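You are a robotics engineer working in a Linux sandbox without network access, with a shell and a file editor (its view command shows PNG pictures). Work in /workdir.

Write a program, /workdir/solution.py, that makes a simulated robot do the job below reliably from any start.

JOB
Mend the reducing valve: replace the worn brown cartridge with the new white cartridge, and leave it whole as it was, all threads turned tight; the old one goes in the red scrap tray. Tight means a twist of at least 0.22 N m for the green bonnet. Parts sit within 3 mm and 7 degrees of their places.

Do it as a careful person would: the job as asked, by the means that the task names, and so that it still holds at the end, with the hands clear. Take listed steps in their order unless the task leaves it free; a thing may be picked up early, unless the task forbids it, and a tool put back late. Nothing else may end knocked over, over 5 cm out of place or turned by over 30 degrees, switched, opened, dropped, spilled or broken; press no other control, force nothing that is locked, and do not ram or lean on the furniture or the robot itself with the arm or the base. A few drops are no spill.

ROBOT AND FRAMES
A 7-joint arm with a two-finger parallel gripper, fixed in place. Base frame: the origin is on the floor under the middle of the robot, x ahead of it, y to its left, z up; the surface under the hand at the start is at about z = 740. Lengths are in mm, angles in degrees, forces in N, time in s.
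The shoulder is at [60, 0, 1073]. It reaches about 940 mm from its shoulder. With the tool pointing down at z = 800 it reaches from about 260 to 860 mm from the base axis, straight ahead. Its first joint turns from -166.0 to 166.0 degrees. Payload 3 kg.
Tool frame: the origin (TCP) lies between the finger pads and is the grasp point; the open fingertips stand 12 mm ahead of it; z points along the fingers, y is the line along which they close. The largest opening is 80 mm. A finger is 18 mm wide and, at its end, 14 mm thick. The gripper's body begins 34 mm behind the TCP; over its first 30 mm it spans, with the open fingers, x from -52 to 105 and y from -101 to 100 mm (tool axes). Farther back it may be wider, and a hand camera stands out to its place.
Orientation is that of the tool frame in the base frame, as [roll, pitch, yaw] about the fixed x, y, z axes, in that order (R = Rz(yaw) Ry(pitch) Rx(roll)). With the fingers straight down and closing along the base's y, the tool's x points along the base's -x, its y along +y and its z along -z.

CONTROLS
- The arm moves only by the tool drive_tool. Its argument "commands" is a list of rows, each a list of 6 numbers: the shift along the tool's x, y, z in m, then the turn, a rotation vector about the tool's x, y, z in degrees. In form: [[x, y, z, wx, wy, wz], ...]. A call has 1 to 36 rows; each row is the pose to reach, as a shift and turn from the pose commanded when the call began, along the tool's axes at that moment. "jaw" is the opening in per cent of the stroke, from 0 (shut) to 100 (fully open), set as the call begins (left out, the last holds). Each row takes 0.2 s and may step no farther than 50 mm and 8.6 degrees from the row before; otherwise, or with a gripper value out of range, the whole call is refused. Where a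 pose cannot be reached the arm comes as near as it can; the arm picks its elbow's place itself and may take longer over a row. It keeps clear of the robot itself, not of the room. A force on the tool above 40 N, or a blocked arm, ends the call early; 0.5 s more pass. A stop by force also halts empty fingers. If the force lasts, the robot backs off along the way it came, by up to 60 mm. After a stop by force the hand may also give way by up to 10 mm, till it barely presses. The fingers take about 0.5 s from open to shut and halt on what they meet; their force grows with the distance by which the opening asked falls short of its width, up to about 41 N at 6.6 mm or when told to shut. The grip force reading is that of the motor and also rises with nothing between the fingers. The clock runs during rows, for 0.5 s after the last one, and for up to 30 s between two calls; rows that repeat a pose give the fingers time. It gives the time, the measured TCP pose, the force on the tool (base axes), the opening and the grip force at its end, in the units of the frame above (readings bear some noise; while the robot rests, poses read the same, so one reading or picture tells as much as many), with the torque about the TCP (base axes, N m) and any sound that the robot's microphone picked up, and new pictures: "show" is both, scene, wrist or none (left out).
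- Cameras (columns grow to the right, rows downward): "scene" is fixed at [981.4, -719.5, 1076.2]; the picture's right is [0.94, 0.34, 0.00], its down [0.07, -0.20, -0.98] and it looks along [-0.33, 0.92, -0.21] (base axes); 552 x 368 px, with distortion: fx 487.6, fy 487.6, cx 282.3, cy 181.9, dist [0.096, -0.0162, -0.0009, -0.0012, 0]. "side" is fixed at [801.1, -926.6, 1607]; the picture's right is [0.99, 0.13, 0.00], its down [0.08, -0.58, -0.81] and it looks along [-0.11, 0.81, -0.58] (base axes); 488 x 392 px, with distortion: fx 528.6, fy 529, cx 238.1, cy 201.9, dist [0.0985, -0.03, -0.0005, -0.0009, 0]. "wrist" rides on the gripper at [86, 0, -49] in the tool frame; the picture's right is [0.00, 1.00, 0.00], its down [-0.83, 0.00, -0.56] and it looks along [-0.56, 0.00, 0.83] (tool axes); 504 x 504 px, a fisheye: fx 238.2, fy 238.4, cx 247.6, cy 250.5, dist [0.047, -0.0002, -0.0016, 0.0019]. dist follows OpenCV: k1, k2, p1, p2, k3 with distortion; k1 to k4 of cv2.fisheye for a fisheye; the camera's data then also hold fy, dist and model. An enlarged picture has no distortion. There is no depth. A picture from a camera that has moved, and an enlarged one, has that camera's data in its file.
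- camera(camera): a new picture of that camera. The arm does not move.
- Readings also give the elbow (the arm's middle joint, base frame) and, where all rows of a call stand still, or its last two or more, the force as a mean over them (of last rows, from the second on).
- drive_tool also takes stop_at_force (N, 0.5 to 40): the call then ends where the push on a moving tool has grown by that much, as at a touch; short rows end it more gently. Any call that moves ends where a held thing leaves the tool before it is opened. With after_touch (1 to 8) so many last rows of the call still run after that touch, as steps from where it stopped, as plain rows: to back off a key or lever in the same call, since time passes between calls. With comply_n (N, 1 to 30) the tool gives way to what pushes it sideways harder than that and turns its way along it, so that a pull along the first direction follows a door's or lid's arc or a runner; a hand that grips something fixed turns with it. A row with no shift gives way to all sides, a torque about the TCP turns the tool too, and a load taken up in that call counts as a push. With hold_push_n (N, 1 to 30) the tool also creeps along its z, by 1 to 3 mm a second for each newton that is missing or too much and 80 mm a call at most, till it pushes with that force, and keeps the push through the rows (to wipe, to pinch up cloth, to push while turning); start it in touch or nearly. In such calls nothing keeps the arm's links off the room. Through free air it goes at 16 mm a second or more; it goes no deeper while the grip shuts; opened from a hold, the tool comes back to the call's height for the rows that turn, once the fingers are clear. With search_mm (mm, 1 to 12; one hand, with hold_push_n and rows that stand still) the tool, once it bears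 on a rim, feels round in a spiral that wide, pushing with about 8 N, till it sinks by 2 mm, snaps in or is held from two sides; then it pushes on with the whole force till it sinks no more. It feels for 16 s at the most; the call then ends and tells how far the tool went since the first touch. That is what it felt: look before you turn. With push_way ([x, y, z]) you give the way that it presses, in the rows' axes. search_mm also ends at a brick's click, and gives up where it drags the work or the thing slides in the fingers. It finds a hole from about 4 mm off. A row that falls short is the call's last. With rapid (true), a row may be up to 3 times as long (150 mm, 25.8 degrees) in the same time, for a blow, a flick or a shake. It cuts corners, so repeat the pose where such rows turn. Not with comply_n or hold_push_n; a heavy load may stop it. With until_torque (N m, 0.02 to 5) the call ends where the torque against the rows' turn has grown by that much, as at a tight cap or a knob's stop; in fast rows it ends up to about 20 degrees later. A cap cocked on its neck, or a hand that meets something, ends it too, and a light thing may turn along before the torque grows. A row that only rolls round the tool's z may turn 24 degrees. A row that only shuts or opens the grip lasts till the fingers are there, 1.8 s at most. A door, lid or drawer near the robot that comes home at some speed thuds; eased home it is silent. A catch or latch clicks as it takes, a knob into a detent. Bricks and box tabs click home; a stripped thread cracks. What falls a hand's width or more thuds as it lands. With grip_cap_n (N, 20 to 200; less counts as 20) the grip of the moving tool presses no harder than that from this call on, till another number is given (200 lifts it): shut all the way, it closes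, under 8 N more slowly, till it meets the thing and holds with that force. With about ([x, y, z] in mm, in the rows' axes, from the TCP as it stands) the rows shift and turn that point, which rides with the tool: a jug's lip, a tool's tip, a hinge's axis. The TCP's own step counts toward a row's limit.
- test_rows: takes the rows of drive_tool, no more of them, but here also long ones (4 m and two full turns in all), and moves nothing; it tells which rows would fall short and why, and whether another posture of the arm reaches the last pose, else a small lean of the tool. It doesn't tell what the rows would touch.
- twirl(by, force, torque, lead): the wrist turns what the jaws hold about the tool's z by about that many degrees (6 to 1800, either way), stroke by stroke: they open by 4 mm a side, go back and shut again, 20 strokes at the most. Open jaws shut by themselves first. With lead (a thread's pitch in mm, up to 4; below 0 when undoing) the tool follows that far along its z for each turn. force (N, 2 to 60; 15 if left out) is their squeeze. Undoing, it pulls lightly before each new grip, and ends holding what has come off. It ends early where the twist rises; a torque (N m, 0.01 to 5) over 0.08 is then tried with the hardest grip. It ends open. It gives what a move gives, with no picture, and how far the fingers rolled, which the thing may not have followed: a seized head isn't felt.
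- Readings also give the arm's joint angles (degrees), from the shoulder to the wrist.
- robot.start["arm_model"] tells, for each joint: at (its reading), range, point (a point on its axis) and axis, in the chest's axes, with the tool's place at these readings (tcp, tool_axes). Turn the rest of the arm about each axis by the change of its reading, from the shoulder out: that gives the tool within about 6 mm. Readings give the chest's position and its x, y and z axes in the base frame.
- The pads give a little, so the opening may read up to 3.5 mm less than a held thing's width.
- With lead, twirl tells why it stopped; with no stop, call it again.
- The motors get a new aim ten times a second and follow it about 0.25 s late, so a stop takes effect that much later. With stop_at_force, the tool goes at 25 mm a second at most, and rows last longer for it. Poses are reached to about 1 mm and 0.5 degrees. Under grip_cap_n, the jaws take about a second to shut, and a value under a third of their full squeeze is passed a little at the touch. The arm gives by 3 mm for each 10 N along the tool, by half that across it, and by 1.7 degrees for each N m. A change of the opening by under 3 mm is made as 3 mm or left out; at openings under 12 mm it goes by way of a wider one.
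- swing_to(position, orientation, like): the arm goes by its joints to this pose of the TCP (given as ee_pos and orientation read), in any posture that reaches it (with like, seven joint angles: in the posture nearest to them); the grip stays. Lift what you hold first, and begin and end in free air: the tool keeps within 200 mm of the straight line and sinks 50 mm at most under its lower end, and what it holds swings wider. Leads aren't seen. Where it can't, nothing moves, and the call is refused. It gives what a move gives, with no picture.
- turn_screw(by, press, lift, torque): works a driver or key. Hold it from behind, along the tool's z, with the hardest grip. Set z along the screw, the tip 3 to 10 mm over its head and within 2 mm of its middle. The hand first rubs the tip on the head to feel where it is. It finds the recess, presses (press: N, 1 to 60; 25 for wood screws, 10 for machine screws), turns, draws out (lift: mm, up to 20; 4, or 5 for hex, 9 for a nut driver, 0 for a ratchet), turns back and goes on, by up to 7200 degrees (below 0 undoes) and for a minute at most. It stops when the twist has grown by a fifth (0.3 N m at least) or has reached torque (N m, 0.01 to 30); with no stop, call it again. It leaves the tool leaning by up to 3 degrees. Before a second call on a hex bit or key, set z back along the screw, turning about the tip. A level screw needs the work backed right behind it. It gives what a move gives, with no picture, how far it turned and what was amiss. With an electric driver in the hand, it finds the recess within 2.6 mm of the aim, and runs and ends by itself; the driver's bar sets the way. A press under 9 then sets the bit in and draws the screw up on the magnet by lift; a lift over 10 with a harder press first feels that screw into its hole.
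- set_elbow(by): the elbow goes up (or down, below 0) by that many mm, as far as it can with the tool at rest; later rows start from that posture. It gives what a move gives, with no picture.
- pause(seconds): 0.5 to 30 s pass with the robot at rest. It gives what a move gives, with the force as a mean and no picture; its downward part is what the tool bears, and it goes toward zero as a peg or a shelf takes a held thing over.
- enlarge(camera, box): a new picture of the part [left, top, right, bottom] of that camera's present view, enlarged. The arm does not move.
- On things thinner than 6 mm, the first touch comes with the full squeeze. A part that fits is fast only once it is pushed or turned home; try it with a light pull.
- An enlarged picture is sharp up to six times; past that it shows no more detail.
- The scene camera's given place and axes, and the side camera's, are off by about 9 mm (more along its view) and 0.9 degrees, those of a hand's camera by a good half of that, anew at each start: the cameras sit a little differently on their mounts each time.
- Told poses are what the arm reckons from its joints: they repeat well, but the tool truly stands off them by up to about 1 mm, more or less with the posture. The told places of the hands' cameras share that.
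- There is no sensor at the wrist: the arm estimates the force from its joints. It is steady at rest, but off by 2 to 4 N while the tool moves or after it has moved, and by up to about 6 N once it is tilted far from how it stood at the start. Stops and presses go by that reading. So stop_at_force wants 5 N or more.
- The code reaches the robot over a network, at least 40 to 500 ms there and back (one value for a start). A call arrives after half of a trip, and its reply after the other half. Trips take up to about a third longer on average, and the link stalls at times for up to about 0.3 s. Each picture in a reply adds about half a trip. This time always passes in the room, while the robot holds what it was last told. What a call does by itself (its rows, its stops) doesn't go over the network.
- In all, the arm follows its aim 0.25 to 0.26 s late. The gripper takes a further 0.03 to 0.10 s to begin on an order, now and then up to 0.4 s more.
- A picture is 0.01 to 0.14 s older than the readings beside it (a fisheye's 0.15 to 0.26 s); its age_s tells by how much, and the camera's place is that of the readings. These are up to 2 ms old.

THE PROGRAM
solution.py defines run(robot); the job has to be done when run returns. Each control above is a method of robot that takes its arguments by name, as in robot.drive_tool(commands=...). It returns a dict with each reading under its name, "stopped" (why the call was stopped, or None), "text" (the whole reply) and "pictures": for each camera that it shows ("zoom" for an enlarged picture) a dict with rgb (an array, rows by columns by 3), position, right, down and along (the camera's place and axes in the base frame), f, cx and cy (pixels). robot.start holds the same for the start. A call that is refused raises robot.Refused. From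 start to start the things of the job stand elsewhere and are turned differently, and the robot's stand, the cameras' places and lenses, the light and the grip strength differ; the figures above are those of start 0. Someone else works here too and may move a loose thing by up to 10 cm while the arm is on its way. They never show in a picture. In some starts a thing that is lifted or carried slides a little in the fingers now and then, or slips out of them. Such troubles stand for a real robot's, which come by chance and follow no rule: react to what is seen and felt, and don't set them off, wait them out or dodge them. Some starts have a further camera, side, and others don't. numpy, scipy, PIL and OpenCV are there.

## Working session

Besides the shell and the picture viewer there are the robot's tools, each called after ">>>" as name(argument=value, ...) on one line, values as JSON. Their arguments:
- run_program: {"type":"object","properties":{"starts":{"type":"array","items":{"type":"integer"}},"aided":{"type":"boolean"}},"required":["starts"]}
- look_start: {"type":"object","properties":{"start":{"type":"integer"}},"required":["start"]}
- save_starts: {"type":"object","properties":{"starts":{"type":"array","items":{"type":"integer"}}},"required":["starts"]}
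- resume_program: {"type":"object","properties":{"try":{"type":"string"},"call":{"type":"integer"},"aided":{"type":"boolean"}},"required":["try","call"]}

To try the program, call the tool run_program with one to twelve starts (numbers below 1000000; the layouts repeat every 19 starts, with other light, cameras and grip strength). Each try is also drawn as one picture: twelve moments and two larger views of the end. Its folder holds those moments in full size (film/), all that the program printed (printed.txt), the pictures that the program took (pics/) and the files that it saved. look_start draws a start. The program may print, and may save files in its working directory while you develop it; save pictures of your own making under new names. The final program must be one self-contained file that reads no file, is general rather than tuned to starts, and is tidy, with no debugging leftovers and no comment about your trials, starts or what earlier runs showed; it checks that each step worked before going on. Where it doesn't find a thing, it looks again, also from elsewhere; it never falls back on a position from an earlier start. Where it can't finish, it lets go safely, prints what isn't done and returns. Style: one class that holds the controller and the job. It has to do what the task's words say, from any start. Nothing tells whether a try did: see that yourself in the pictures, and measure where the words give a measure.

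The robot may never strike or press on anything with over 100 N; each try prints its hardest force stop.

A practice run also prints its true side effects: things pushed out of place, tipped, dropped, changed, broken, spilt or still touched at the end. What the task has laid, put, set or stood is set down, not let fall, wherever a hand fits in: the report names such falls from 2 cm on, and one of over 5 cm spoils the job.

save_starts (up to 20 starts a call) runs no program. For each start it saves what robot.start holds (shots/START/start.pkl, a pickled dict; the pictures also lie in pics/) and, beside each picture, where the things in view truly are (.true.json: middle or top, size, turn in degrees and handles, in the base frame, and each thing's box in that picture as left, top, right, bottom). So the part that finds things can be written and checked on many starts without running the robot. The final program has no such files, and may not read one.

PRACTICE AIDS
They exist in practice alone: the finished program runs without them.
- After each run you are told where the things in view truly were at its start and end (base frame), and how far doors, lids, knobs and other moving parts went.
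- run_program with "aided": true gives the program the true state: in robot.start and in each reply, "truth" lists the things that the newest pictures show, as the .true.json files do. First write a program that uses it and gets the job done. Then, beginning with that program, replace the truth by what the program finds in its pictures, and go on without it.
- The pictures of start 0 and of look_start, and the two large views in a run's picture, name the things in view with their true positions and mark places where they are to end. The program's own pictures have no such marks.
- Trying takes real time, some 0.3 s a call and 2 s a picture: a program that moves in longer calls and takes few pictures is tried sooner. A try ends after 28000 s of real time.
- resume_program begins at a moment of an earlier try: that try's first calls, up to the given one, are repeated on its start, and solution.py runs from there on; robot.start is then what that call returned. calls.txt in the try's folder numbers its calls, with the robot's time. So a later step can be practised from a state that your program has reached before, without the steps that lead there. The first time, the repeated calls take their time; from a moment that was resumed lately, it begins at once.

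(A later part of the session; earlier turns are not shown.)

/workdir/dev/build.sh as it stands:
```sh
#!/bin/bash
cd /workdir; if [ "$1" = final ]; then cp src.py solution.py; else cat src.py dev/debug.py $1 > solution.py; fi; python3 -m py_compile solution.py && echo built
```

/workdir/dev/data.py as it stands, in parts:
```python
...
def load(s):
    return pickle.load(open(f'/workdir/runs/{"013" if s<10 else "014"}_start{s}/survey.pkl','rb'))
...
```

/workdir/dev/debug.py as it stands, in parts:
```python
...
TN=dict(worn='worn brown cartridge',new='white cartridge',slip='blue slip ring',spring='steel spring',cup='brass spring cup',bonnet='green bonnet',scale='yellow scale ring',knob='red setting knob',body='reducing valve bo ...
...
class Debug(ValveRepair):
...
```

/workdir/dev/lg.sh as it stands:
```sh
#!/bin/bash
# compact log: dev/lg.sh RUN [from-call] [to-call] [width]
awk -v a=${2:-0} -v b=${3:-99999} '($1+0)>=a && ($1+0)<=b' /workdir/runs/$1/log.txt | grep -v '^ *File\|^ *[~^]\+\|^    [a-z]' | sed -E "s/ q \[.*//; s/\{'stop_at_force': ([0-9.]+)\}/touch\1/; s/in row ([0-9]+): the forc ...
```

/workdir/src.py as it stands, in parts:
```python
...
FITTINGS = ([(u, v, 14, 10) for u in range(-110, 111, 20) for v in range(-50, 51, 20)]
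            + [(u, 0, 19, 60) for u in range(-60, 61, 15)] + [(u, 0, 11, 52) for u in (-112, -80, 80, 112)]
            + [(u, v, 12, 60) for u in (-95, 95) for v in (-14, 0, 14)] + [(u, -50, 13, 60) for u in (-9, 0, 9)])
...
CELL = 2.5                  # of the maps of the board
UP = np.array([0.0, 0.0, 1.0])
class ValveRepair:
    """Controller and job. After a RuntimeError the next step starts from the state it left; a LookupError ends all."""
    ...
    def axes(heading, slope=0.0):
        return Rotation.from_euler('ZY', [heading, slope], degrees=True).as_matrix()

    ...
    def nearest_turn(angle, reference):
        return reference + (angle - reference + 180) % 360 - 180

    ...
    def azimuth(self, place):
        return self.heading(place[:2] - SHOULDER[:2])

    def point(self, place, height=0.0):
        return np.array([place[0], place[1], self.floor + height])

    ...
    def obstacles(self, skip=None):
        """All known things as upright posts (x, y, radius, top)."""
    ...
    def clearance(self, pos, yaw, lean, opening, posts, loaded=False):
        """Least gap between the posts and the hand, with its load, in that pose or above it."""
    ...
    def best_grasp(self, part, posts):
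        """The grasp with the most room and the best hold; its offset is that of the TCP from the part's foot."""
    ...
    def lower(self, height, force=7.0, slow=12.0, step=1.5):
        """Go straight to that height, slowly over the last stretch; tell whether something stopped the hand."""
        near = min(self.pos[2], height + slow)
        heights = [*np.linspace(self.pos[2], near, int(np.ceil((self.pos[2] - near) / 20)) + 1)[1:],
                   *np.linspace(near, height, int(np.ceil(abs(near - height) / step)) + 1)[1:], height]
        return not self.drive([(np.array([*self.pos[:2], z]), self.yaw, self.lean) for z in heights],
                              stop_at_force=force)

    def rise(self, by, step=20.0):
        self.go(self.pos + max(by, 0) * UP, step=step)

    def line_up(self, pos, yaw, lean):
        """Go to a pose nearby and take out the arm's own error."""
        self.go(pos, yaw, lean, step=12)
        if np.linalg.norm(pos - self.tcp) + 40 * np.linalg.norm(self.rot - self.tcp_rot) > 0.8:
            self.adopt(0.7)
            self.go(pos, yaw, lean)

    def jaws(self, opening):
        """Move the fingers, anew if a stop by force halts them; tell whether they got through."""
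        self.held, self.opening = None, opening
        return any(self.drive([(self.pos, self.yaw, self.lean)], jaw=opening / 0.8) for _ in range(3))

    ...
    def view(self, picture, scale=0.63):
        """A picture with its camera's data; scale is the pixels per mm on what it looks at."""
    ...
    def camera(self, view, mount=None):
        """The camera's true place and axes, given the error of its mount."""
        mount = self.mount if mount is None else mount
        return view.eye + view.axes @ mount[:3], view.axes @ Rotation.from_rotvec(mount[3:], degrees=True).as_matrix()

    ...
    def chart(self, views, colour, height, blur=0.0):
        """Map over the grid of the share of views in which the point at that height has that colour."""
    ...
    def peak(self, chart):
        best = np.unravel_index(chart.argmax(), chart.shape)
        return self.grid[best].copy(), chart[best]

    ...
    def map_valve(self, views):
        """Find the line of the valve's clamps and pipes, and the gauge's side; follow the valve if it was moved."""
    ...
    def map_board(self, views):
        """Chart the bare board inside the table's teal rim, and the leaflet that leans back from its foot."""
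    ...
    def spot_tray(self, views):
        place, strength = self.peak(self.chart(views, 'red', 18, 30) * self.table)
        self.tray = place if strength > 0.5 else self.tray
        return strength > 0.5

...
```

```bash
cd /workdir; dev/lg.sh 036_start82 160 220 260
```

```text
163 337 PICK new
165 343 locate new 1 [741.8 253.7 749.4] shift [0.1 1. 0. ] score 0.76 true [742. 253. 749.] tilt 0 ERR [-0.2 0.7 0.4]
165 343 take new [741.8 253.7 797.4] rating 12.0 room 12.0 yaw 65 lean 0 w 13.0 open 33 sq 1 pr 1
170 350 grip new True 13.0 23.9 F [0.2, 1.3, 1.2] off [ 0.5 -0.1 0.5]
170 350 holds [ 0.2 0. 48.5] [ 0. 0. -1.] lean 0 True
171 352 SEAT new
173 356 locate body 1 [643.9 430.4 749.4] shift [ 0.1 -1. 0. ] score 0.51 true [644. 431. 749.] tilt 0 ERR [-0.1 -0.6 0.4]
174 356 hold new [ 0.2 0. 48.5] -> [ 0.2 0. 48. ] score 0.39 gap 13.0 true [644. 432. 842.] tilt 0 ERR [-0.3 -0.3 1.2]
177 366 drive touch25 29 [645.2, 434.2, 853.9] [-180.0, 0.4, -98.6] F [-0.5, 0.1, 1.6] M [0.03, 0.18, 0.13] gap 13.3 24.0 r29 
178 367 FIND new
178 367 EXAMINE new [643.8 431.4 829.4]
184 377 pose new at [643.8 431.4 829.4] -> [644.2 429.5 807.3] slope 4 head 73 score 0.63 true [645. 432. 804.] tilt 4 ERR [-0.2 -0.6 2.3] cpu 0.6
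184 377 SECURE new
184 377 PRESS new
186 387 drive touch28 23 [645.6, 434.5, 871.0] [-179.8, 0.4, -98.3] F [-1.7, -1.0, 5.5] M [-0.12, -0.08, -0.04] gap 0.0 17.9 r21 
188 393 drive touch34 22 [645.8, 433.5, 870.6] [-179.9, 0.4, -98.3] F [-0.8, 0.7, 4.0] M [-0.1, 0.02, 0.13] gap 0.0 17.7 r21 
190 399 drive touch39 22 [646.6, 434.0, 870.2] [-179.9, 0.4, -98.3] F [-1.0, -2.0, 4.8] M [0.02, 0.26, 0.15] gap 0.0 18.1 r22 
191 400 !! in secure RuntimeError the new cartridge is not home
191 400 FIND new
191 400 EXAMINE new [643.8 431.4 829.4]
197 410 pose new at [643.8 431.4 829.4] -> [643.7 430.1 806.4] slope 4 head 43 score 0.60 true [645. 432. 803.] tilt 4 ERR [ 0.1 -0.6 2.4] cpu 0.6
197 410 SECURE new
197 410 PRESS new
199 420 drive touch28 23 [646.6, 434.0, 870.1] [-179.6, 0.4, -98.1] F [0.1, -1.8, 3.7] M [0.08, 0.03, 0.19] gap 0.0 18.9 r19 
201 426 drive touch34 22 [647.9, 434.3, 870.0] [-179.6, 0.4, -98.1] F [-0.8, -2.3, 4.2] M [-0.08, 0.26, 0.1] gap 0.0 19.1 r22 
204 434 !! in secure RuntimeError the new cartridge is not home
204 434 FIND new
204 434 EXAMINE new [643.8 431.4 829.4]
210 444 pose new at [643.8 431.4 829.4] -> [643.9 430.1 805.5] slope 4 head 38 score 0.62 true [645. 432. 803.] tilt 4 ERR [ 0.2 -0.9 1.7] cpu 0.4
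210 444 SECURE new
210 444 PRESS new
212 453 drive touch28 22 [647.7, 434.2, 869.4] [-179.6, 0.5, -98.2] F [-2.5, -0.9, 5.4] M [-0.11, 0.07, 0.13] gap 0.0 18.8 r19 
214 459 drive touch34 21 [648.6, 434.3, 869.2] [-179.7, 0.4, -98.2] F [-1.5, -2.7, 5.3] M [-0.05, 0.14, -0.01] gap 0.0 18.7 r21 
216 466 drive touch39 21 [649.0, 435.1, 869.1] [-179.6, 0.5, -98.2] F [-2.1, -1.6, 4.6] M [-0.04, 0.03, 0.07] gap 0.0 18.7 r21 
217 467 PICK slip
219 471 locate slip 1 [738.1 162. 749.4] shift [0.1 0.2 0. ] score 0.74 true [738. 163. 749.] tilt 0 ERR [ 0.1 -1. 0.4]
219 471 take slip [738.1 162. 762.9] rating 12.0 room 12.0 yaw 58 lean 0 w 43.8 open 64 sq 1 pr 1
```

```bash
cd /workdir; for d in runs/028_* runs/029_* runs/036_*; do echo -n "$d: "; awk '/SEAT new/{f=1} f&&/drive.*25/{print; exit}' $d/log.txt | sed -E "s/.*\} [0-9]+ //; s/ gap.*//" | tr '\n' ' '; awk '/SEAT new/{f=1} f&&/ pose new/{print; exit}' $d/log.txt | sed -E 's/.*true//; s/cpu.*//' | tr '\n' ' '; grep -c "PRESS new" $d/log.txt; done
```

```text
runs/028_start29: [670.7, 295.4, 851.4] [-179.6, 0.2, -108.9] F [-3.6, -3.2, 2.3] M [0.27, 0.39, 0.09]  [670. 294. 803.] tilt 2 ERR [0.1 1.3 1.7]  1
runs/028_start30: [712.1, 182.5, 842.9] [-179.8, 0.1, -119.2] F [-0.3, 1.1, 0.6] M [0.07, -0.2, 0.15]  [713. 182. 803.] tilt 1 ERR [-0.6  1.   0.1]  1
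runs/028_start31: [701.6, 194.3, 843.3] [180.0, 0.0, -118.0] F [0.4, 0.1, -1.6] M [0.03, -0.01, 0.06]  [703. 195. 803.] tilt 1 ERR [-1.1 -0.8  0.1]  1
runs/028_start32: [709.4, 205.7, 842.9] [-179.9, 0.1, -117.5] F [0.5, 0.8, 0.7] M [0.01, 0.32, -0.02]  [710. 205. 803.] tilt 0 ERR [-1.1  0.6  0.6]  1
runs/028_start33: [629.6, 142.1, 850.3] [-179.6, 0.2, -120.9] F [-1.7, -0.3, 2.6] M [-0.03, -0.16, -0.02]  [630. 142. 803.] tilt 0 ERR [-0.1 -0.4 -0.5]  1
runs/028_start34: [632.7, 268.4, 845.8] [-179.9, 0.1, -109.8] F [0.7, -1.5, -0.2] M [0.17, -0.14, 0.09]  [633. 269. 803.] tilt 0 ERR [ 0.5 -0.4 -0.3]  1
runs/028_start35: [667.5, 210.6, 844.1] [180.0, 0.1, -116.0] F [-0.7, -0.2, -0.3] M [0.1, -0.08, 0.08]  [668. 210. 802.] tilt 4 ERR [-0.5  1.1  2. ]  2
runs/028_start36: [681.8, 153.1, 870.8] [-180.0, 0.2, -121.4] F [-3.1, 0.0, 2.3] M [-0.32, -0.22, 0.38]  [683. 153. 803.] tilt 0 ERR [-1.3  0.2 -0.4]  1
runs/029_start37: [658.3, 262.4, 870.8] [-179.7, -0.2, -111.4] F [-0.9, 1.0, 1.6] M [-0.2, -0.02, 0.01]  [658. 262. 803.] tilt 2 ERR [-0.5  0.2  0. ]  1
runs/029_start38: [761.7, 156.2, 849.4] [-179.8, -0.1, -122.3] F [-4.3, 0.1, 6.5] M [-0.14, 0.23, -0.06]  [763. 156. 803.] tilt 0 ERR [-1.2 -0.4 -1.1]  1
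runs/029_start39: [755.9, 218.5, 853.4] [-179.7, 0.0, -117.6] F [-0.3, -1.4, 1.6] M [0.06, 0.05, 0.0]  [756. 218. 804.] tilt 2 ERR [-0.9  1.   1. ]  1
runs/029_start40: [658.3, 167.1, 850.3] [180.0, 0.3, -119.5] F [1.9, 1.7, 0.4] M [-0.08, 0.04, 0.29]  [658. 166. 803.] tilt 0 ERR [ 0.1  1.  -0.1]  1
runs/029_start41: [585.4, 192.0, 849.4] [-179.6, 0.3, -114.9] F [-0.6, 0.4, 0.1] M [0.06, -0.05, 0.05]  [585. 192. 803.] tilt 0 ERR [ 0.6 -0.5  0.7]  1
runs/029_start42: [526.1, 251.9, 850.2] [180.0, 0.2, -106.6] F [0.3, -1.4, -1.2] M [0.1, 0.05, 0.02]  [526. 252. 803.] tilt 0 ERR [ 0.   0.4 -0. ]  1
runs/029_start43: [734.4, 241.3, 851.6] [-179.9, 0.5, -115.3] F [-1.9, 1.4, 1.1] M [-0.27, 0.28, 0.26]  [734. 241. 803.] tilt 0 ERR [0.6 0.1 0.7]  1
runs/029_start44: [644.2, 432.7, 845.3] [180.0, 0.0, -98.7] F [-1.0, -0.6, 0.9] M [0.02, -0.09, -0.04]  [645. 431. 803.] tilt 1 ERR [-1.2  1.2  1.8]  1
runs/029_start45: [712.8, 198.8, 855.6] [180.0, 0.4, -118.2] F [-1.1, 1.2, -1.3] M [-0.07, 0.03, 0.02]  [713. 198. 803.] tilt 3 ERR [-0.6 -0.5  0.9]  1
runs/029_start46: [645.7, 222.7, 851.9] [-179.9, 0.2, -114.0] F [-1.5, 3.4, 0.7] M [-0.22, 0.04, 0.17]  [645. 222. 803.] tilt 4 ERR [ 0.6 -0.7  1.6]  1
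runs/029_start47: [564.6, 171.9, 872.1] [-179.9, 0.1, -116.0] F [-1.3, -0.3, 0.0] M [0.06, 0.01, -0.08]  [565. 172. 803.] tilt 0 ERR [-0.  -0.9  0.1]  1
runs/029_start48: [668.9, 293.7, 843.1] [179.8, 0.0, -109.1] F [1.7, -0.2, 1.8] M [-0.07, 0.08, -0.03]  [670. 294. 803.] tilt 0 ERR [-0.9 -0.2 -0.2]  1
runs/036_start74: [681.9, 153.9, 868.1] [179.9, 0.0, -121.2] F [0.0, -0.5, 3.2] M [0.01, 0.28, -0.11]  [682. 154. 803.] tilt 2 ERR [-0.1  0.7  0.5]  1
runs/036_start75: [658.9, 261.4, 842.9] [179.8, -0.2, -111.3] F [-1.0, 0.4, 0.3] M [-0.02, -0.03, 0.03]  [658. 262. 803.] tilt 0 ERR [-0.1  0.2  0.2]  1
runs/036_start76: [763.4, 157.4, 851.7] [-179.8, 0.1, -122.5] F [-4.1, -0.5, 2.5] M [0.04, 0.01, 0.15]  [763. 156. 803.] tilt 1 ERR [ 0.5 -0.2  1.4]  1
runs/036_start77: [755.3, 219.2, 843.6] [-179.9, 0.1, -117.7] F [-0.3, 0.4, 2.6] M [0.17, -0.11, 0.28]  [755. 218. 803.] tilt 0 ERR [-0.1  1.1  0.4]  1
runs/036_start78: [658.2, 165.4, 855.5] [-179.6, 0.3, -119.7] F [-2.2, 0.2, 3.8] M [0.01, -0.21, 0.13]  [658. 166. 803.] tilt 0 ERR [ 0.9 -0.8  0.6]  1
runs/036_start79: [586.4, 193.1, 850.7] [-179.8, 0.4, -114.7] F [2.7, 0.1, 2.8] M [0.0, 0.16, 0.39]  [586. 192. 803.] tilt 2 ERR [-1.   0.1  1.1]  1
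runs/036_start80: [526.6, 254.1, 850.7] [-179.6, 0.0, -106.6] F [0.0, 0.6, 1.5] M [-0.15, -0.05, 0.11]  [526. 252. 803.] tilt 0 ERR [0.6 0.7 0.5]  1
runs/036_start81: [733.8, 242.7, 842.6] [179.9, 0.3, -115.3] F [-0.7, -0.5, 2.0] M [-0.04, -0.16, 0.09]  [735. 241. 803.] tilt 1 ERR [-1.8  1.8 -0.3]  1
runs/036_start82: [645.2, 434.2, 853.9] [-180.0, 0.4, -98.6] F [-0.5, 0.1, 1.6] M [0.03, 0.18, 0.13]  [645. 432. 804.] tilt 4 ERR [-0.2 -0.6  2.3]  3
runs/036_start83: [711.8, 198.8, 844.2] [-179.7, 0.1, -118.1] F [0.6, 0.0, 3.4] M [0.14, -0.03, 0.18]  [712. 198. 803.] tilt 0 ERR [-0.4  0.7  0.5]  1
runs/036_start84: [645.6, 224.3, 852.6] [-179.7, 0.3, -114.4] F [-1.1, 0.8, 2.4] M [-0.16, 0.13, -0.11]  [645. 223. 803.] tilt 5 ERR [-0.8 -0.7  2.5]  1
runs/036_start85: [566.6, 173.8, 851.5] [-179.7, 0.1, -116.0] F [0.0, 0.9, 1.3] M [-0.24, 0.05, -0.01]  [566. 172. 803.] tilt 0 ERR [0.7 0.4 0.3]  1
```

```bash
cd /workdir; cp src.py dev/src_v2f.py
sed -n 170,186p runs/036_start82/calls.txt | cut -c1-150; grep -n -A8 "SEAT new" runs/036_start84/log.txt | cut -c1-200
cat > dev/y6.py <<'EOF'


class R0:
    def __init__(s, r):
        s.r = r; s.Refused = r.Refused
        o = r.pause(seconds=0.5); c = r.camera(camera='wrist')
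        s.start = {**o, 'pictures': c['pictures']}
    def __getattr__(s, n): return getattr(s.r, n)
def run(robot):
    j = Debug(R0(robot))
    def show(tag):
        j.robot.camera(camera='wrist')
        t = j.robot.T.get(TN['new']); print(tag, {k: v for k, v in t.items() if k not in ('box', 'name', 'size')}, 'tcp', j.tcp)
    show('start')
    b = j.robot.T[TN['body']]['centre']
    j.valve = np.array(b[:2], float); j.floor = 749.3; j.stack = []
    j.yaw = j.nearest_turn(j.yaw, j.azimuth(j.valve) + 45)
    j.rise(40)
    for turn in (45, 135, 45, 135):
        j.jaws(31)
        j.line_up(j.point(j.valve, 81 + 12 + 30), j.azimuth(j.valve) + turn, 0)
        j.line_up(j.point(j.valve, 81 + 12 + 30), j.azimuth(j.valve) + turn, 0)
        j.lower(j.floor + 81 + 12 - 16, 28, slow=24, step=1.2)
        print('stop', j.tcp, j.tcp[2] - j.floor - 12 - 81, j.reading['force'])
        j.rise(30)
        show('after %d' % turn)
EOF
dev/build.sh dev/y6.py
```

```text
170 350.4 s drive_tool
171 352.4 s drive_tool
172 356.3 s drive_tool
173 356.4 s enlarge
174 356.6 s enlarge
175 358.0 s drive_tool
176 359.2 s drive_tool
177 365.8 s drive_tool
178 366.8 s drive_tool
179 370.8 s drive_tool
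180 371.0 s enlarge
181 373.9 s drive_tool
182 374.0 s enlarge
183 377.0 s drive_tool
184 377.1 s enlarge
185 381.2 s drive_tool
186 386.6 s drive_tool
99:168  346 SEAT new
100-170  349  locate body 1 [643.5 221.4 749.2] shift [-0.7 -0.2  0. ] score 0.45 true [644. 222. 749.] tilt 0 ERR [-0.5 -0.6  0.2]
101-171  349  hold new [ 0.4 -0.  47.7] -> [ 0.4  0.  46.9] score 0.68 gap 13.0 true [644. 223. 843.] tilt 1 ERR [-0.8 -0.9  0.9]
102-174  358    drive {'stop_at_force': 25} 29 [645.6, 224.3, 852.6] [-179.7, 0.3, -114.4] F [-1.1, 0.8, 2.4] M [-0.16, 0.13, -0.11] gap 13.0 29.9 in row 28: the force on the tool changed by as much a
103-175  359 FIND new
104-175  359 EXAMINE new [644.2 221.6 829.2]
105-181  369  pose new at [644.2 221.6 829.2] -> [643.1 220.1 806.7] slope 5 head 65 score 0.65 true [645. 223. 803.] tilt 5 ERR [-0.8 -0.7  2.5] cpu 0.4
106-181  369 PICK new
107-181  369  take new [645.1 224.2 854.5] rating 11.9 room 12.0 yaw 65 lean -5 w 13.0 open 33 sq 1 pr 1
--
110:188  387 SEAT new
111-190  388  locate body 1 [643.6 221.5 749.2] shift [-0.6 -0.1  0. ] score 0.46 true [644. 222. 749.] tilt 0 ERR [-0.4 -0.5  0.2]
112-191  388  hold new [ 1.3  0.  48.2] -> [ 1.3  0.  47.7] score 0.46 gap 13.0 true [645. 224. 841.] tilt 2 ERR [-0.5 -1.6  2.3]
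113-194  394    drive {'stop_at_force': 25} 29 [645.0, 222.1, 872.9] [180.0, 0.4, -114.3] F [0.7, -0.5, 2.1] M [-0.13, 0.24, 0.01] gap 13.0 30.5 in row 14: the force on the tool changed by as much as 
114-196  397  hold new [ 1.3  0.  47.7] -> [ 1.3  0.  47.7] score 0.57 gap 13.0 true [645. 223. 841.] tilt 1 ERR [-1.  -1.4  1.7]
115-199  404    drive {'stop_at_force': 25} 29 [647.0, 226.0, 862.2] [179.9, 0.7, -114.1] F [-0.8, 1.4, 1.5] M [-0.26, 0.02, 0.07] gap 12.8 30.1 in row 22: the force on the tool changed by as much as 
116-200  405 FIND new
117-200  405 EXAMINE new [644.2 221.6 829.2]
118-206  415  pose new at [644.2 221.6 829.2] -> [643.5 221.  814.7] slope 6 head 59 score 0.45 true [646. 224. 810.] tilt 8 ERR [-0.9 -0.5  3.2] cpu 6.5
--
127:226  466 SEAT new
128-228  468  locate body 1 [643.5 221.3 749.2] shift [-0.7 -0.3  0. ] score 0.46 true [644. 222. 749.] tilt 0 ERR [-0.5 -0.7  0.2]
129-229  468  hold new [ 1.1  0.  47.6] -> [ 1.1  0.  46.9] score 0.53 gap 12.8 true [645. 223. 842.] tilt 1 ERR [-0.4 -0.8  1.9]
130-232  474    drive {'stop_at_force': 25} 29 [645.1, 222.4, 872.3] [179.6, 0.3, -114.1] F [0.5, -0.7, 1.3] M [-0.1, 0.19, 0.05] gap 12.8 30.0 in row 13: the force on the tool changed by as much as w
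131-234  476  hold new [ 1.1  0.  46.9] -> [ 1.1  0.  46.9] score 0.61 gap 12.8 true [644. 223. 841.] tilt 1 ERR [-0.3 -0.8  1.4]
132-237  482    drive {'stop_at_force': 25} 29 [645.1, 222.9, 872.4] [-179.7, 0.0, -114.2] F [-1.6, 0.3, 3.4] M [-0.1, -0.03, 0.06] gap 12.8 30.0 in row 13: the force on the tool changed by as much as
133-239  484  hold new [ 1.1  0.  46.9] -> [ 1.1  0.  46.9] score 0.66 gap 12.8 true [645. 224. 841.] tilt 0 ERR [-0.3 -0.8  1.3]
134-241  492    drive {'stop_at_force': 25} 29 [645.0, 222.4, 851.3] [-179.7, 0.2, -114.2] F [-0.6, 2.6, 0.6] M [-0.14, -0.09, 0.07] gap 12.8 29.8 in row 27: the force on the tool changed by as much a
135-242  493 FIND new
built
```

>>> resume_program(try="036_start82", call=178, aided=true)

```text
start 82: the program ran to its end; ended at 425 s after 33 calls; force stops 0; side effects: none; picture: runs/037_start82/film.png
truly, at the start (base frame, mm): reducing valve body middle [644.0, 431.0, 788.0], turned -31.0 degrees; white cartridge middle [742.0, 253.0, 775.0], turned 8.0 degrees; yellow scale ring middle [644.0, 431.0, 898.0], turned -31.0 degrees; green bonnet middle [644.0, 431.0, 864.0], turned -31.0 degrees; red setting knob middle [644.0, 431.0, 913.0], turned -31.0 degrees; red scrap tray top [447.0, 537.0, 753.0], turned -42.0 degrees
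truly, at the end (base frame, mm): reducing valve body middle [644.0, 431.0, 788.0], turned -31.0 degrees; white cartridge middle [645.0, 432.0, 829.0], turned 23.0 degrees; blue slip ring middle [738.0, 163.0, 754.0], turned -54.0 degrees; steel spring middle [549.0, 276.0, 767.0], turned -38.0 degrees; brass spring cup middle [662.0, 213.0, 759.0], turned -48.0 degrees; yellow scale ring middle [625.0, 288.0, 753.0], turned -10.0 degrees; green bonnet middle [475.0, 375.0, 798.0], turned -104.0 degrees; red setting knob middle [551.0, 338.0, 759.0], turned -78.0 degrees; worn brown cartridge middle [448.0, 538.0, 779.0], turned -13.0 degrees; red scrap tray top [447.0, 537.0, 753.0], turned -42.0 degrees; grey kitting board middle [710.0, 425.0, 744.0], turned -42.0 degrees; leaflet middle [670.0, 677.0, 882.0], turned -42.0 degrees; red scrap tray middle [447.0, 537.0, 764.0], turned -42.0 degrees
start {'centre': [645.0, 432.0, 832.0], 'yaw': 23.0, 'tilt': 4, 'foot_top_z': [804.0, 861.0]} tcp [646.3 434.5 854.2]
stop [644.6 429.9 843. ] 0.7000000000000455 [0.6, -0.8, 4.2]
after 45 {'centre': [645.0, 432.0, 830.0], 'yaw': 23.0, 'tilt': 0, 'foot_top_z': [803.0, 856.0]} tcp [644.5 430.5 873.4]
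stop [645.1 431.4 842.5] 0.20000000000004547 [-0.9, -1.3, 5.0]
after 135 {'centre': [645.0, 432.0, 829.0], 'yaw': 23.0, 'tilt': 0, 'foot_top_z': [803.0, 855.0]} tcp [644.4 431.7 871.2]
stop [644.1 431.4 842.5] 0.20000000000004547 [-0.5, 0.3, 5.3]
after 45 {'centre': [645.0, 432.0, 829.0], 'yaw': 23.0, 'tilt': 0, 'foot_top_z': [803.0, 855.0]} tcp [644.  431.6 871.2]
stop [643.7 431.3 842.5] 0.20000000000004547 [-3.3, -1.4, 5.3]
after 135 {'centre': [645.0, 432.0, 829.0], 'yaw': 23.0, 'tilt': 0, 'foot_top_z': [803.0, 855.0]} tcp [644.1 431.5 871.8]
```

```bash
cd /workdir; grep -n -E "SET_DOWN|locate (worn|knob|scale|bonnet|cup|slip|new)" runs/036_start74/log.txt | head -40 | cut -c1-150; cat > dev/g74.py <<'EOF'
import sys,pickle; sys.path.insert(0,'/workdir')
import numpy as np, src
from src import *
class R:
    start=pickle.load(open('/workdir/shots/0/start.pkl','rb'))
j=ValveRepair(R()); j.floor=749.2; j.valve=np.array([681.5,154.]); j.tray=np.array([532.,389.])
P=j.parts; j.stack=[P['new'],P['slip']]
for sign in (1,-1):
    j.fittings=np.array(FITTINGS,float); j.fittings[:,:2]=j.fittings[:,:2]@j.axes(-36)[:2,:2].T*sign
    for n,p in dict(knob=(737,276),scale=(676,325),bonnet=(824,12),cup=(525,250),spring=(586.2,288.4)).items(): P[n].foot=j.point(p)
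    P['worn'].foot=j.point((533,391),4)
    s=P['spring']; posts=j.obstacles(skip=s); g=j.best_grasp(s,posts); print(vars(g))
    print([(int(t),round(j.clearance(s.foot+29*UP,j.azimuth(s.foot)+t,0,32,posts),1)) for t in range(-90,181,15)])
EOF
python3 dev/g74.py
```

```text
16: 32   74 SET_DOWN [737.5 275.  749.2] 97.1 0.0
18: 38   87  locate knob 1 [737.  275.8 749.2] shift [-0.5  0.8 -0. ] score 0.84 true [737. 276. 749.] tilt 0 ERR [ 0.  -0.2  0.2]
26: 46  104 SET_DOWN [675.  325.  749.2] 87.9 0.0
28: 52  117  locate scale 1 [675.2 325.4 749.2] shift [ 0.2  0.4 -0. ] score 0.82 true [676. 325. 749.] tilt 0 ERR [-0.8  0.4  0.2]
51: 90  208 SET_DOWN [825.   12.5 749.2] 45.9 0.0
53: 96  222  locate bonnet 1 [823.9  12.  749.2] shift [-1.1 -0.5  0. ] score 0.63 true [824.  11. 749.] tilt 0 ERR [-0.1  1.   0.2]
61:104  238 SET_DOWN [525.  250.  749.2] -46.7 0.0
63:110  252  locate cup 1 [524.8 249.8 749.2] shift [-0.2 -0.2  0. ] score 0.80 true [525. 250. 749.] tilt 0 ERR [-0.2 -0.2  0.2]
71:119  272 SET_DOWN [587.5 287.5 749.2] -46.4 0.0
81:134  306 SET_DOWN [450.  275.  749.2] 80.2 0.0
83:140  319  locate slip 1 [449.  275.6 749.2] shift [-1.   0.6  0. ] score 0.76 true [449. 275. 749.] tilt 0 ERR [0.  0.6 0.2]
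91:151  342 SET_DOWN [532.5 390.  753.2] 84.5 0.0
93:157  355  locate worn 1 [532.7 390.8 753.2] shift [ 0.2  0.8 -0. ] score 0.72 true [533. 391. 753.] tilt 0 ERR [-0.3 -0.2  0.2]
95:163  367  locate new 1 [829.6 204.9 749.2] shift [ 0.5 -0.4 -0. ] score 0.79 true [830. 205. 749.] tilt 0 ERR [-0.4 -0.1  0.2]
100:169  378 SET_DOWN [387.5 362.5 749.2] 92.9 28.0
102:175  391  locate new 1 [388.  362.1 749.2] shift [ 0.5 -0.4 -0. ] score 0.79 true [388. 362. 749.] tilt 0 ERR [0.  0.1 0.2]
104:177  394  locate new 1 [387.8 362.3 749.2] shift [-0.2  0.2  0. ] score 0.80 true [388. 362. 749.] tilt 0 ERR [-0.2  0.3  0.2]
118:201  447  locate slip 1 [449.  275.5 749.2] shift [-0. -0.  0.] score 0.77 true [449. 275. 749.] tilt 0 ERR [0.  0.5 0.2]
138:227  503 SET_DOWN [750.  337.5 749.2] 206.1 -35.0
147:241  539 SET_DOWN [750.  337.5 749.2] 56.1 15.0
156:255  569 SET_DOWN [750.  337.5 749.2] 56.1 15.0
165:268  598 SET_DOWN [750.  337.5 749.2] 56.1 15.0
174:282  628 SET_DOWN [750.  337.5 749.2] 56.1 15.0
183:295  656 SET_DOWN [750.  337.5 749.2] 56.1 15.0
192:309  686 SET_DOWN [750.  337.5 749.2] 56.1 15.0
201:322  715 SET_DOWN [750.  337.5 749.2] 56.1 15.0
210:335  744 SET_DOWN [750.  337.5 749.2] 56.1 15.0
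219:349  774 SET_DOWN [750.  337.5 749.2] 56.1 15.0
228:363  804 SET_DOWN [750.  337.5 749.2] 56.1 15.0
237:376  832 SET_DOWN [750.  337.5 749.2] 56.1 15.0
246:390  862 SET_DOWN [750.  337.5 749.2] 56.1 15.0
255:404  893 SET_DOWN [750.  337.5 749.2] 56.1 15.0
264:417  922 SET_DOWN [750.  337.5 749.2] 56.1 15.0
273:431  952 SET_DOWN [750.  337.5 749.2] 56.1 15.0
282:444  980 SET_DOWN [750.  337.5 749.2] 56.1 15.0
291:457 1010 SET_DOWN [750.  337.5 749.2] 56.1 15.0
300:471 1039 SET_DOWN [750.  337.5 749.2] 56.1 15.0
309:484 1067 SET_DOWN [750.  337.5 749.2] 56.1 15.0
318:497 1096 SET_DOWN [750.  337.5 749.2] 56.1 15.0
327:510 1124 SET_DOWN [750.  337.5 749.2] 56.1 15.0
{'rating': np.float64(10.8), 'room': 12, 'offset': array([ 0.,  0., 29.]), 'yaw': np.float64(-46.273708309172726), 'lean': 0, 'width': np.float64(23.38892585840714), 'square': np.True_, 'proper': True, 'opening': np.float64(43.38892585840714)}
[(-90, np.float64(19.9)), (-75, np.float64(16.2)), (-60, np.float64(8.8)), (-45, np.float64(2.8)), (-30, np.float64(-1.0)), (-15, np.float64(-2.0)), (0, np.float64(-0.3)), (15, np.float64(-2.0)), (30, np.float64(-0.8)), (45, np.float64(3.1)), (60, np.float64(3.0)), (75, np.float64(3.0)), (90, np.float64(3.0)), (105, np.float64(8.4)), (120, np.float64(8.8)), (135, np.float64(2.8)), (150, np.float64(-1.0)), (165, np.float64(-2.0)), (180, np.float64(-0.3))]
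{'rating': np.float64(10.8), 'room': 12, 'offset': array([ 0.,  0., 29.]), 'yaw': np.float64(-46.273708309172726), 'lean': 0, 'width': np.float64(23.38892585840714), 'square': np.True_, 'proper': True, 'opening': np.float64(43.38892585840714)}
[(-90, np.float64(19.9)), (-75, np.float64(16.2)), (-60, np.float64(8.8)), (-45, np.float64(2.8)), (-30, np.float64(-1.0)), (-15, np.float64(-2.0)), (0, np.float64(-0.3)), (15, np.float64(-2.0)), (30, np.float64(-0.8)), (45, np.float64(3.1)), (60, np.float64(3.0)), (75, np.float64(3.0)), (90, np.float64(3.0)), (105, np.float64(8.4)), (120, np.float64(8.8)), (135, np.float64(2.8)), (150, np.float64(-1.0)), (165, np.float64(-2.0)), (180, np.float64(-0.3))]
```

View /workdir/runs/036_start74/film.png

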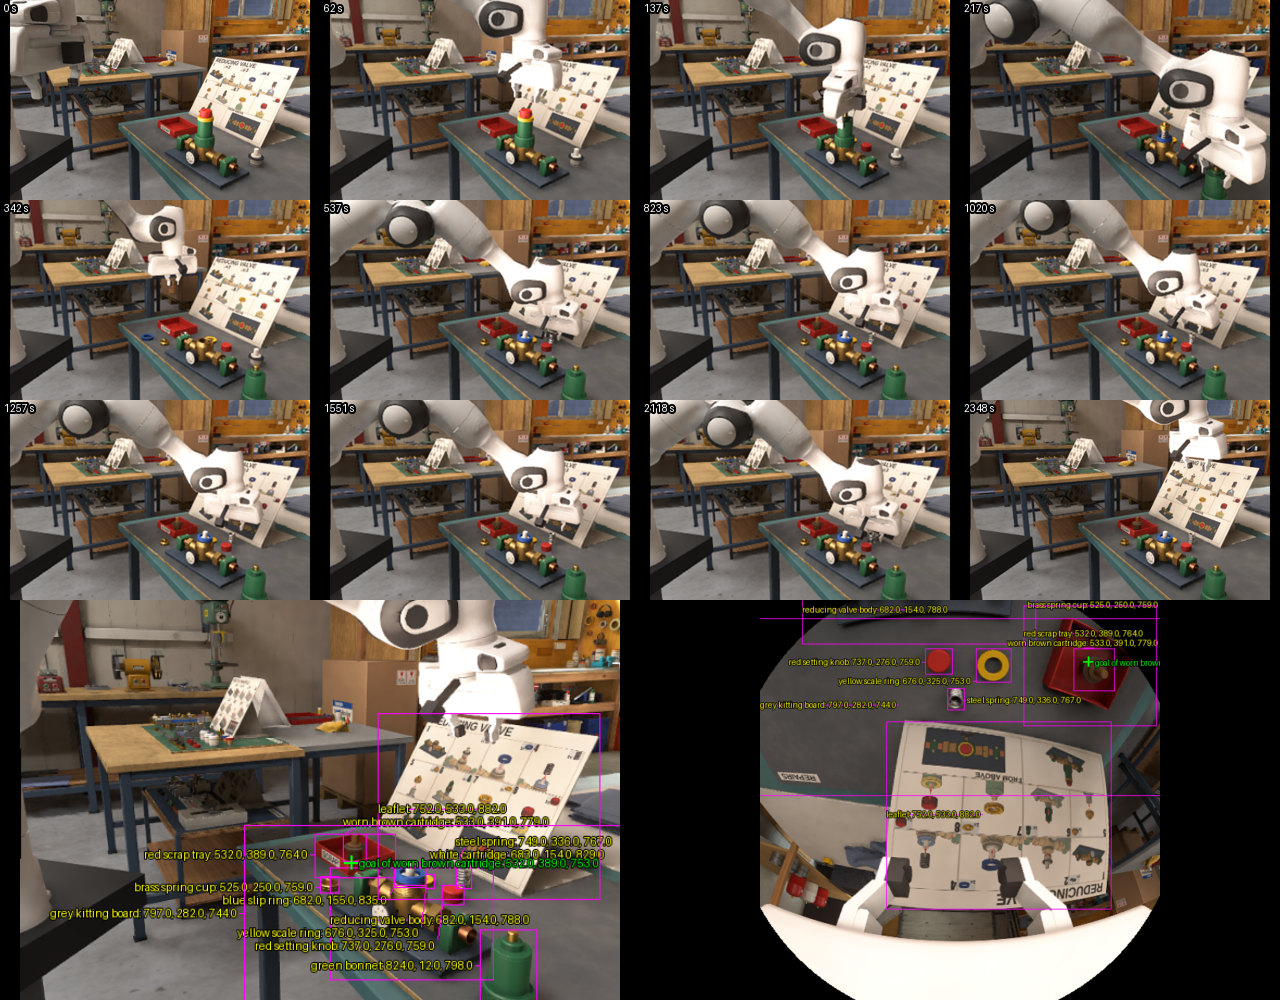

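```bash
cd /workdir; ls runs/036_start74/pics | head -12; cat runs/036_start74/pics/$(ls runs/036_start74/pics | grep json | head -1) | head -40; head -8 runs/036_start74/log.txt | cut -c1-200; sed -n 92,104p runs/036_start74/log.txt | cut -c1-200
```

```text
000_scene.json
000_scene.png
000_side.json
000_side.png
000_wrist.json
000_wrist.png
004_wrist.json
004_wrist.png
006_wrist.json
006_wrist.png
009_wrist.json
009_wrist.png
{"position": [808.0, -601.1, 1162.5], "right": [0.9494, 0.3142, 0.0], "down": [0.0801, -0.2419, -0.967], "along": [-0.3038, 0.918, -0.2548], "f": 487.6, "cx": 282.3, "cy": 181.9, "fy": 487.6, "dist": [0.096, -0.0162, -0.0009, -0.0012, 0], "model": "radial", "age_s": 0.032} 15   28 mount [ 0.4 -0.2 -6.4  0.3  0.2 -0.4] True score 0.65 true [682. 154. 749.] tilt 0 ERR [-0.9  0.1  0. ]
 17   37    drive {'stop_at_force': 7.0} 16 [681.0, 153.4, 935.2] [179.8, 0.0, -121.1] F [1.0, -0.6, 2.2] M [-0.01, 0.22, 0.1] gap 0.0 25.7 in row 12: the force on the tool changed by as much as was a
 18   39 calibrated True floor 749.2
 18   39 FIND new
 18   39  sightings new [822.5 207.5 780.4] [602.5 525.  780.4] [700.  437.5 780.4] [807.5 340.  780.4] true [830. 205. 749.] tilt 0
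 18   39 EXAMINE new [822.5 207.5 780.4]
 24   55  pose new at [822.5 207.5 780.4] -> [829.1 205.3 749.3] slope 0 head 144 score 0.74 true [830. 205. 749.] tilt 0 ERR [-0.9  0.3  0.2] cpu 0.5
 24   55 PULL_OFF knob
153  350    drive {'stop_at_force': 7.0} 22 [533.0, 390.5, 800.8] [-179.8, 0.0, -95.7] F [0.3, -1.2, 1.4] M [0.09, 0.06, 0.02] gap 13.1 31.9 in row 12: the force on the tool changed by as much as was 
157  355  locate worn 1 [532.7 390.8 753.2] shift [ 0.2  0.8 -0. ] score 0.72 true [533. 391. 753.] tilt 0 ERR [-0.3 -0.2  0.2]
161  361 PICK new
163  367  locate new 1 [829.6 204.9 749.2] shift [ 0.5 -0.4 -0. ] score 0.79 true [830. 205. 749.] tilt 0 ERR [-0.4 -0.1  0.2]
163  367  take new [829.6 204.9 797.2] rating 8.2 room 12.0 yaw 90 lean 28 w 13.0 open 47 sq 1 pr 1
168  376  grip new True 13.1 32.2 F [1.1, 2.0, -0.2] off [-0.5 -0.1 -0.5] q [-7.0, 71.1, 31.0, 56.5, -1.6, 53.3, -85.3]
168  376   holds [22.2 -0.  42. ] [-0.5  0.  -0.9] lean 28 False
169  378 PARK
169  378 SET_DOWN [387.5 362.5 749.2] 92.9 28.0
171  386    drive {'stop_at_force': 7.0} 22 [388.0, 361.7, 796.7] [180.0, 27.9, -87.2] F [1.3, 0.2, 0.1] M [-0.1, -0.17, -0.11] gap 13.1 31.8 in row 11: the force on the tool changed by as much as was
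175  391  locate new 1 [388.  362.1 749.2] shift [ 0.5 -0.4 -0. ] score 0.79 true [388. 362. 749.] tilt 0 ERR [0.  0.1 0.2]
175  391 PICK new
177  394  locate new 1 [387.8 362.3 749.2] shift [-0.2  0.2  0. ] score 0.80 true [388. 362. 749.] tilt 0 ERR [-0.2  0.3  0.2]
```

```bash
cd /workdir; cat > dev/g74.py <<'EOF'
import sys,pickle,json; sys.path.insert(0,'/workdir')
import numpy as np, src, cv2
from src import *
np.set_printoptions(precision=1,suppress=True,linewidth=200)
class R:
    start=pickle.load(open('/workdir/shots/0/start.pkl','rb'))
j=ValveRepair(R())
D=pickle.load(open('runs/036_start74/e219_slip.pkl','rb'))
for k in ('mount','grey','floor','eye','sight','valve'): setattr(j,k,D[k])
views=[]
j.reading['finger_gap']=0
for n in ('004','006','009'):
    p=json.load(open(f'runs/036_start74/pics/{n}_wrist.json')); p['rgb']=cv2.imread(f'runs/036_start74/pics/{n}_wrist.png')[...,::-1]
    views.append(j.view(p))
print(j.map_board(views), j.spot_tray(views), j.tray); j.map_valve(views); print(j.valve, j.fittings[-7:]); print(j.leaflet[j.leaflet[:,3]==20][[0,-1]])
j.tray=np.array([532.5,390.])
P=j.parts; j.stack=[P['new'],P['slip']]
for n,p in dict(knob=(737,276),scale=(676,325),bonnet=(824,12),cup=(525,250),spring=(586.2,288.4)).items(): P[n].foot=j.point(p)
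P['worn'].foot=j.point((533,391),4)
s=P['spring']; posts=j.obstacles(skip=s); g=j.best_grasp(s,posts); print(vars(g))
print([(int(t),round(float(j.clearance(s.foot+29*UP,j.azimuth(s.foot)+t,0,32,posts)),1)) for t in range(-90,181,15)])
s.foot=j.point((750,337.5)); g=j.best_grasp(s,posts); print(vars(g))
print([(int(t),round(float(j.clearance(s.foot+29*UP,j.azimuth(s.foot)+t,0,32,posts)),1)) for t in range(-90,181,15)])
pickle.dump({k:v for k,v in vars(j).items() if k!='robot'},open('dev/state74.pkl','wb'))
EOF
python3 dev/g74.py
```

```text
True True [532.5 390. ]
[681.5 154. ] [[-68.6  67.2  12.   60. ]
 [ 68.6 -67.2  12.   60. ]
 [ 76.9 -55.8  12.   60. ]
 [ 85.1 -44.5  12.   60. ]
 [-36.7 -35.2  13.   60. ]
 [-29.4 -40.5  13.   60. ]
 [-22.1 -45.7  13.   60. ]]
[[854.1 322.8  10.   20. ]
 [530.7 613.9  10.   20. ]]
{'rating': np.float64(10.8), 'room': 12, 'offset': array([ 0.,  0., 29.]), 'yaw': np.float64(-46.273708309172726), 'lean': 0, 'width': np.float64(23.38892585840714), 'square': np.True_, 'proper': True, 'opening': np.float64(43.38892585840714)}
[(-90, 19.9), (-75, 16.5), (-60, 9.2), (-45, 3.0), (-30, -0.4), (-15, -1.4), (0, 0.2), (15, -1.4), (30, -0.1), (45, 3.9), (60, 3.0), (75, 3.0), (90, 3.0), (105, 8.4), (120, 9.2), (135, 3.0), (150, -0.4), (165, -1.4), (180, 0.2)]
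{'rating': np.float64(8.75), 'room': 12, 'offset': array([ 0.,  0., 29.]), 'yaw': np.float64(71.06466407828576), 'lean': 15, 'width': np.float64(23.396748826483048), 'square': np.True_, 'proper': True, 'opening': np.float64(43.39674882648305)}
[(-90, -6.0), (-75, -5.8), (-60, -4.8), (-45, -7.3), (-30, -7.2), (-15, -3.8), (0, 5.4), (15, 4.8), (30, 5.7), (45, 4.4), (60, -3.5), (75, -7.1), (90, -6.0), (105, -5.8), (120, -4.8), (135, -7.3), (150, -7.2), (165, -4.8), (180, -5.1)]
```

```bash
cd /workdir; ls runs/036_start74/pics | grep wrist.json; cat > dev/g74b.py <<'EOF'
import sys,pickle,json,glob; sys.path.insert(0,'/workdir')
import numpy as np, src, cv2
from src import *
np.set_printoptions(precision=1,suppress=True,linewidth=200)
j=ValveRepair.__new__(ValveRepair); j.__dict__.update(pickle.load(open('dev/state74.pkl','rb')))
for f in sorted(glob.glob('runs/036_start74/pics/1*_wrist.json'))[:4]:
    p=json.load(open(f)); p['rgb']=cv2.imread(f[:-4]+'png')[...,::-1]
    for gap in (13,31,41):
        j.reading['finger_gap']=gap
        print(f,gap,j.spot_tray([j.view(p)]),j.tray)
EOF
python3 dev/g74b.py
```

```text
000_wrist.json
004_wrist.json
006_wrist.json
009_wrist.json
1145_wrist.json
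187_wrist.json
195_wrist.json
198_wrist.json
runs/036_start74/pics/1145_wrist.json 13 True [570. 380.]
runs/036_start74/pics/1145_wrist.json 31 True [570. 380.]
runs/036_start74/pics/1145_wrist.json 41 True [570. 380.]
runs/036_start74/pics/187_wrist.json 13 True [532.5 390. ]
runs/036_start74/pics/187_wrist.json 31 True [532.5 390. ]
runs/036_start74/pics/187_wrist.json 41 True [532.5 390. ]
runs/036_start74/pics/195_wrist.json 13 True [550.  372.5]
runs/036_start74/pics/195_wrist.json 31 True [550.  372.5]
runs/036_start74/pics/195_wrist.json 41 True [550.  372.5]
runs/036_start74/pics/198_wrist.json 13 True [550.  372.5]
runs/036_start74/pics/198_wrist.json 31 True [550.  372.5]
runs/036_start74/pics/198_wrist.json 41 True [550.  372.5]
```

```bash
cd /workdir; cat > dev/trayev.py <<'EOF'
import sys,pickle,json,glob,os; sys.path.insert(0,'/workdir')
import numpy as np, src, cv2
from src import *
np.set_printoptions(precision=0,suppress=True,linewidth=200)
class R:
    start=pickle.load(open('/workdir/shots/0/start.pkl','rb'))
def old(j,views):
    p,s=j.peak(j.chart(views,'red',18,30)*j.table); return p,s
def hull(j,views):
    red = np.uint8(j.chart(views, 'red', 18, 3) * j.table > 0.5)
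    patches = [cv2.moments(cv2.convexHull(line)) for line in cv2.findContours(red, cv2.RETR_EXTERNAL, cv2.CHAIN_APPROX_SIMPLE)[0]]
    m = max(patches, key=lambda m: m['m00'], default={'m00': 0})
    if m['m00']==0: return np.zeros(2),0
    return j.grid[0, 0] + CELL * np.array([m['m01'], m['m10']]) / m['m00'], m['m00']*CELL**2
for d in sorted(glob.glob('runs/029_*')+glob.glob('runs/036_*')):
    j=ValveRepair(R()); es=sorted(glob.glob(d+'/e*.pkl')); D=pickle.load(open(es[1],'rb'))
    for k in ('mount','grey','floor','eye','sight','valve'): setattr(j,k,D[k])
    j.table=np.unpackbits(D['table'])[:j.grid[...,0].size].reshape(j.grid.shape[:2])>0
    T=np.array(D['T']['red scrap tray']['centre'][:2]); fs=sorted(glob.glob(d+'/pics/*_wrist.json'),key=lambda f:int(os.path.basename(f).split('_')[0]))[1:]
    def V(f,gap):
        j.reading['finger_gap']=gap; p=json.load(open(f)); p['rgb']=cv2.imread(f[:-4]+'png')[...,::-1]; return j.view(p)
    groups=[[V(f,0) for f in fs[:3]]]+[[V(f,31)] for f in fs[3:7] if 150<int(os.path.basename(f).split('_')[0])<300]
    print(d[5:],end=' ')
    for g in groups:
        a,s=old(j,g); b,A=hull(j,g); print('| %3.0f %.2f / %3.0f %5.0f'%(np.linalg.norm(a-T),s,np.linalg.norm(b-T),A),end=' ')
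    print()
EOF
python3 dev/trayev.py
```

```text
Traceback (most recent call last):
  File "/workdir/dev/trayev.py", line 18, in <module>
    j.table=np.unpackbits(D['table'])[:j.grid[...,0].size].reshape(j.grid.shape[:2])>0
                          ~^^^^^^^^^
KeyError: 'table'
```

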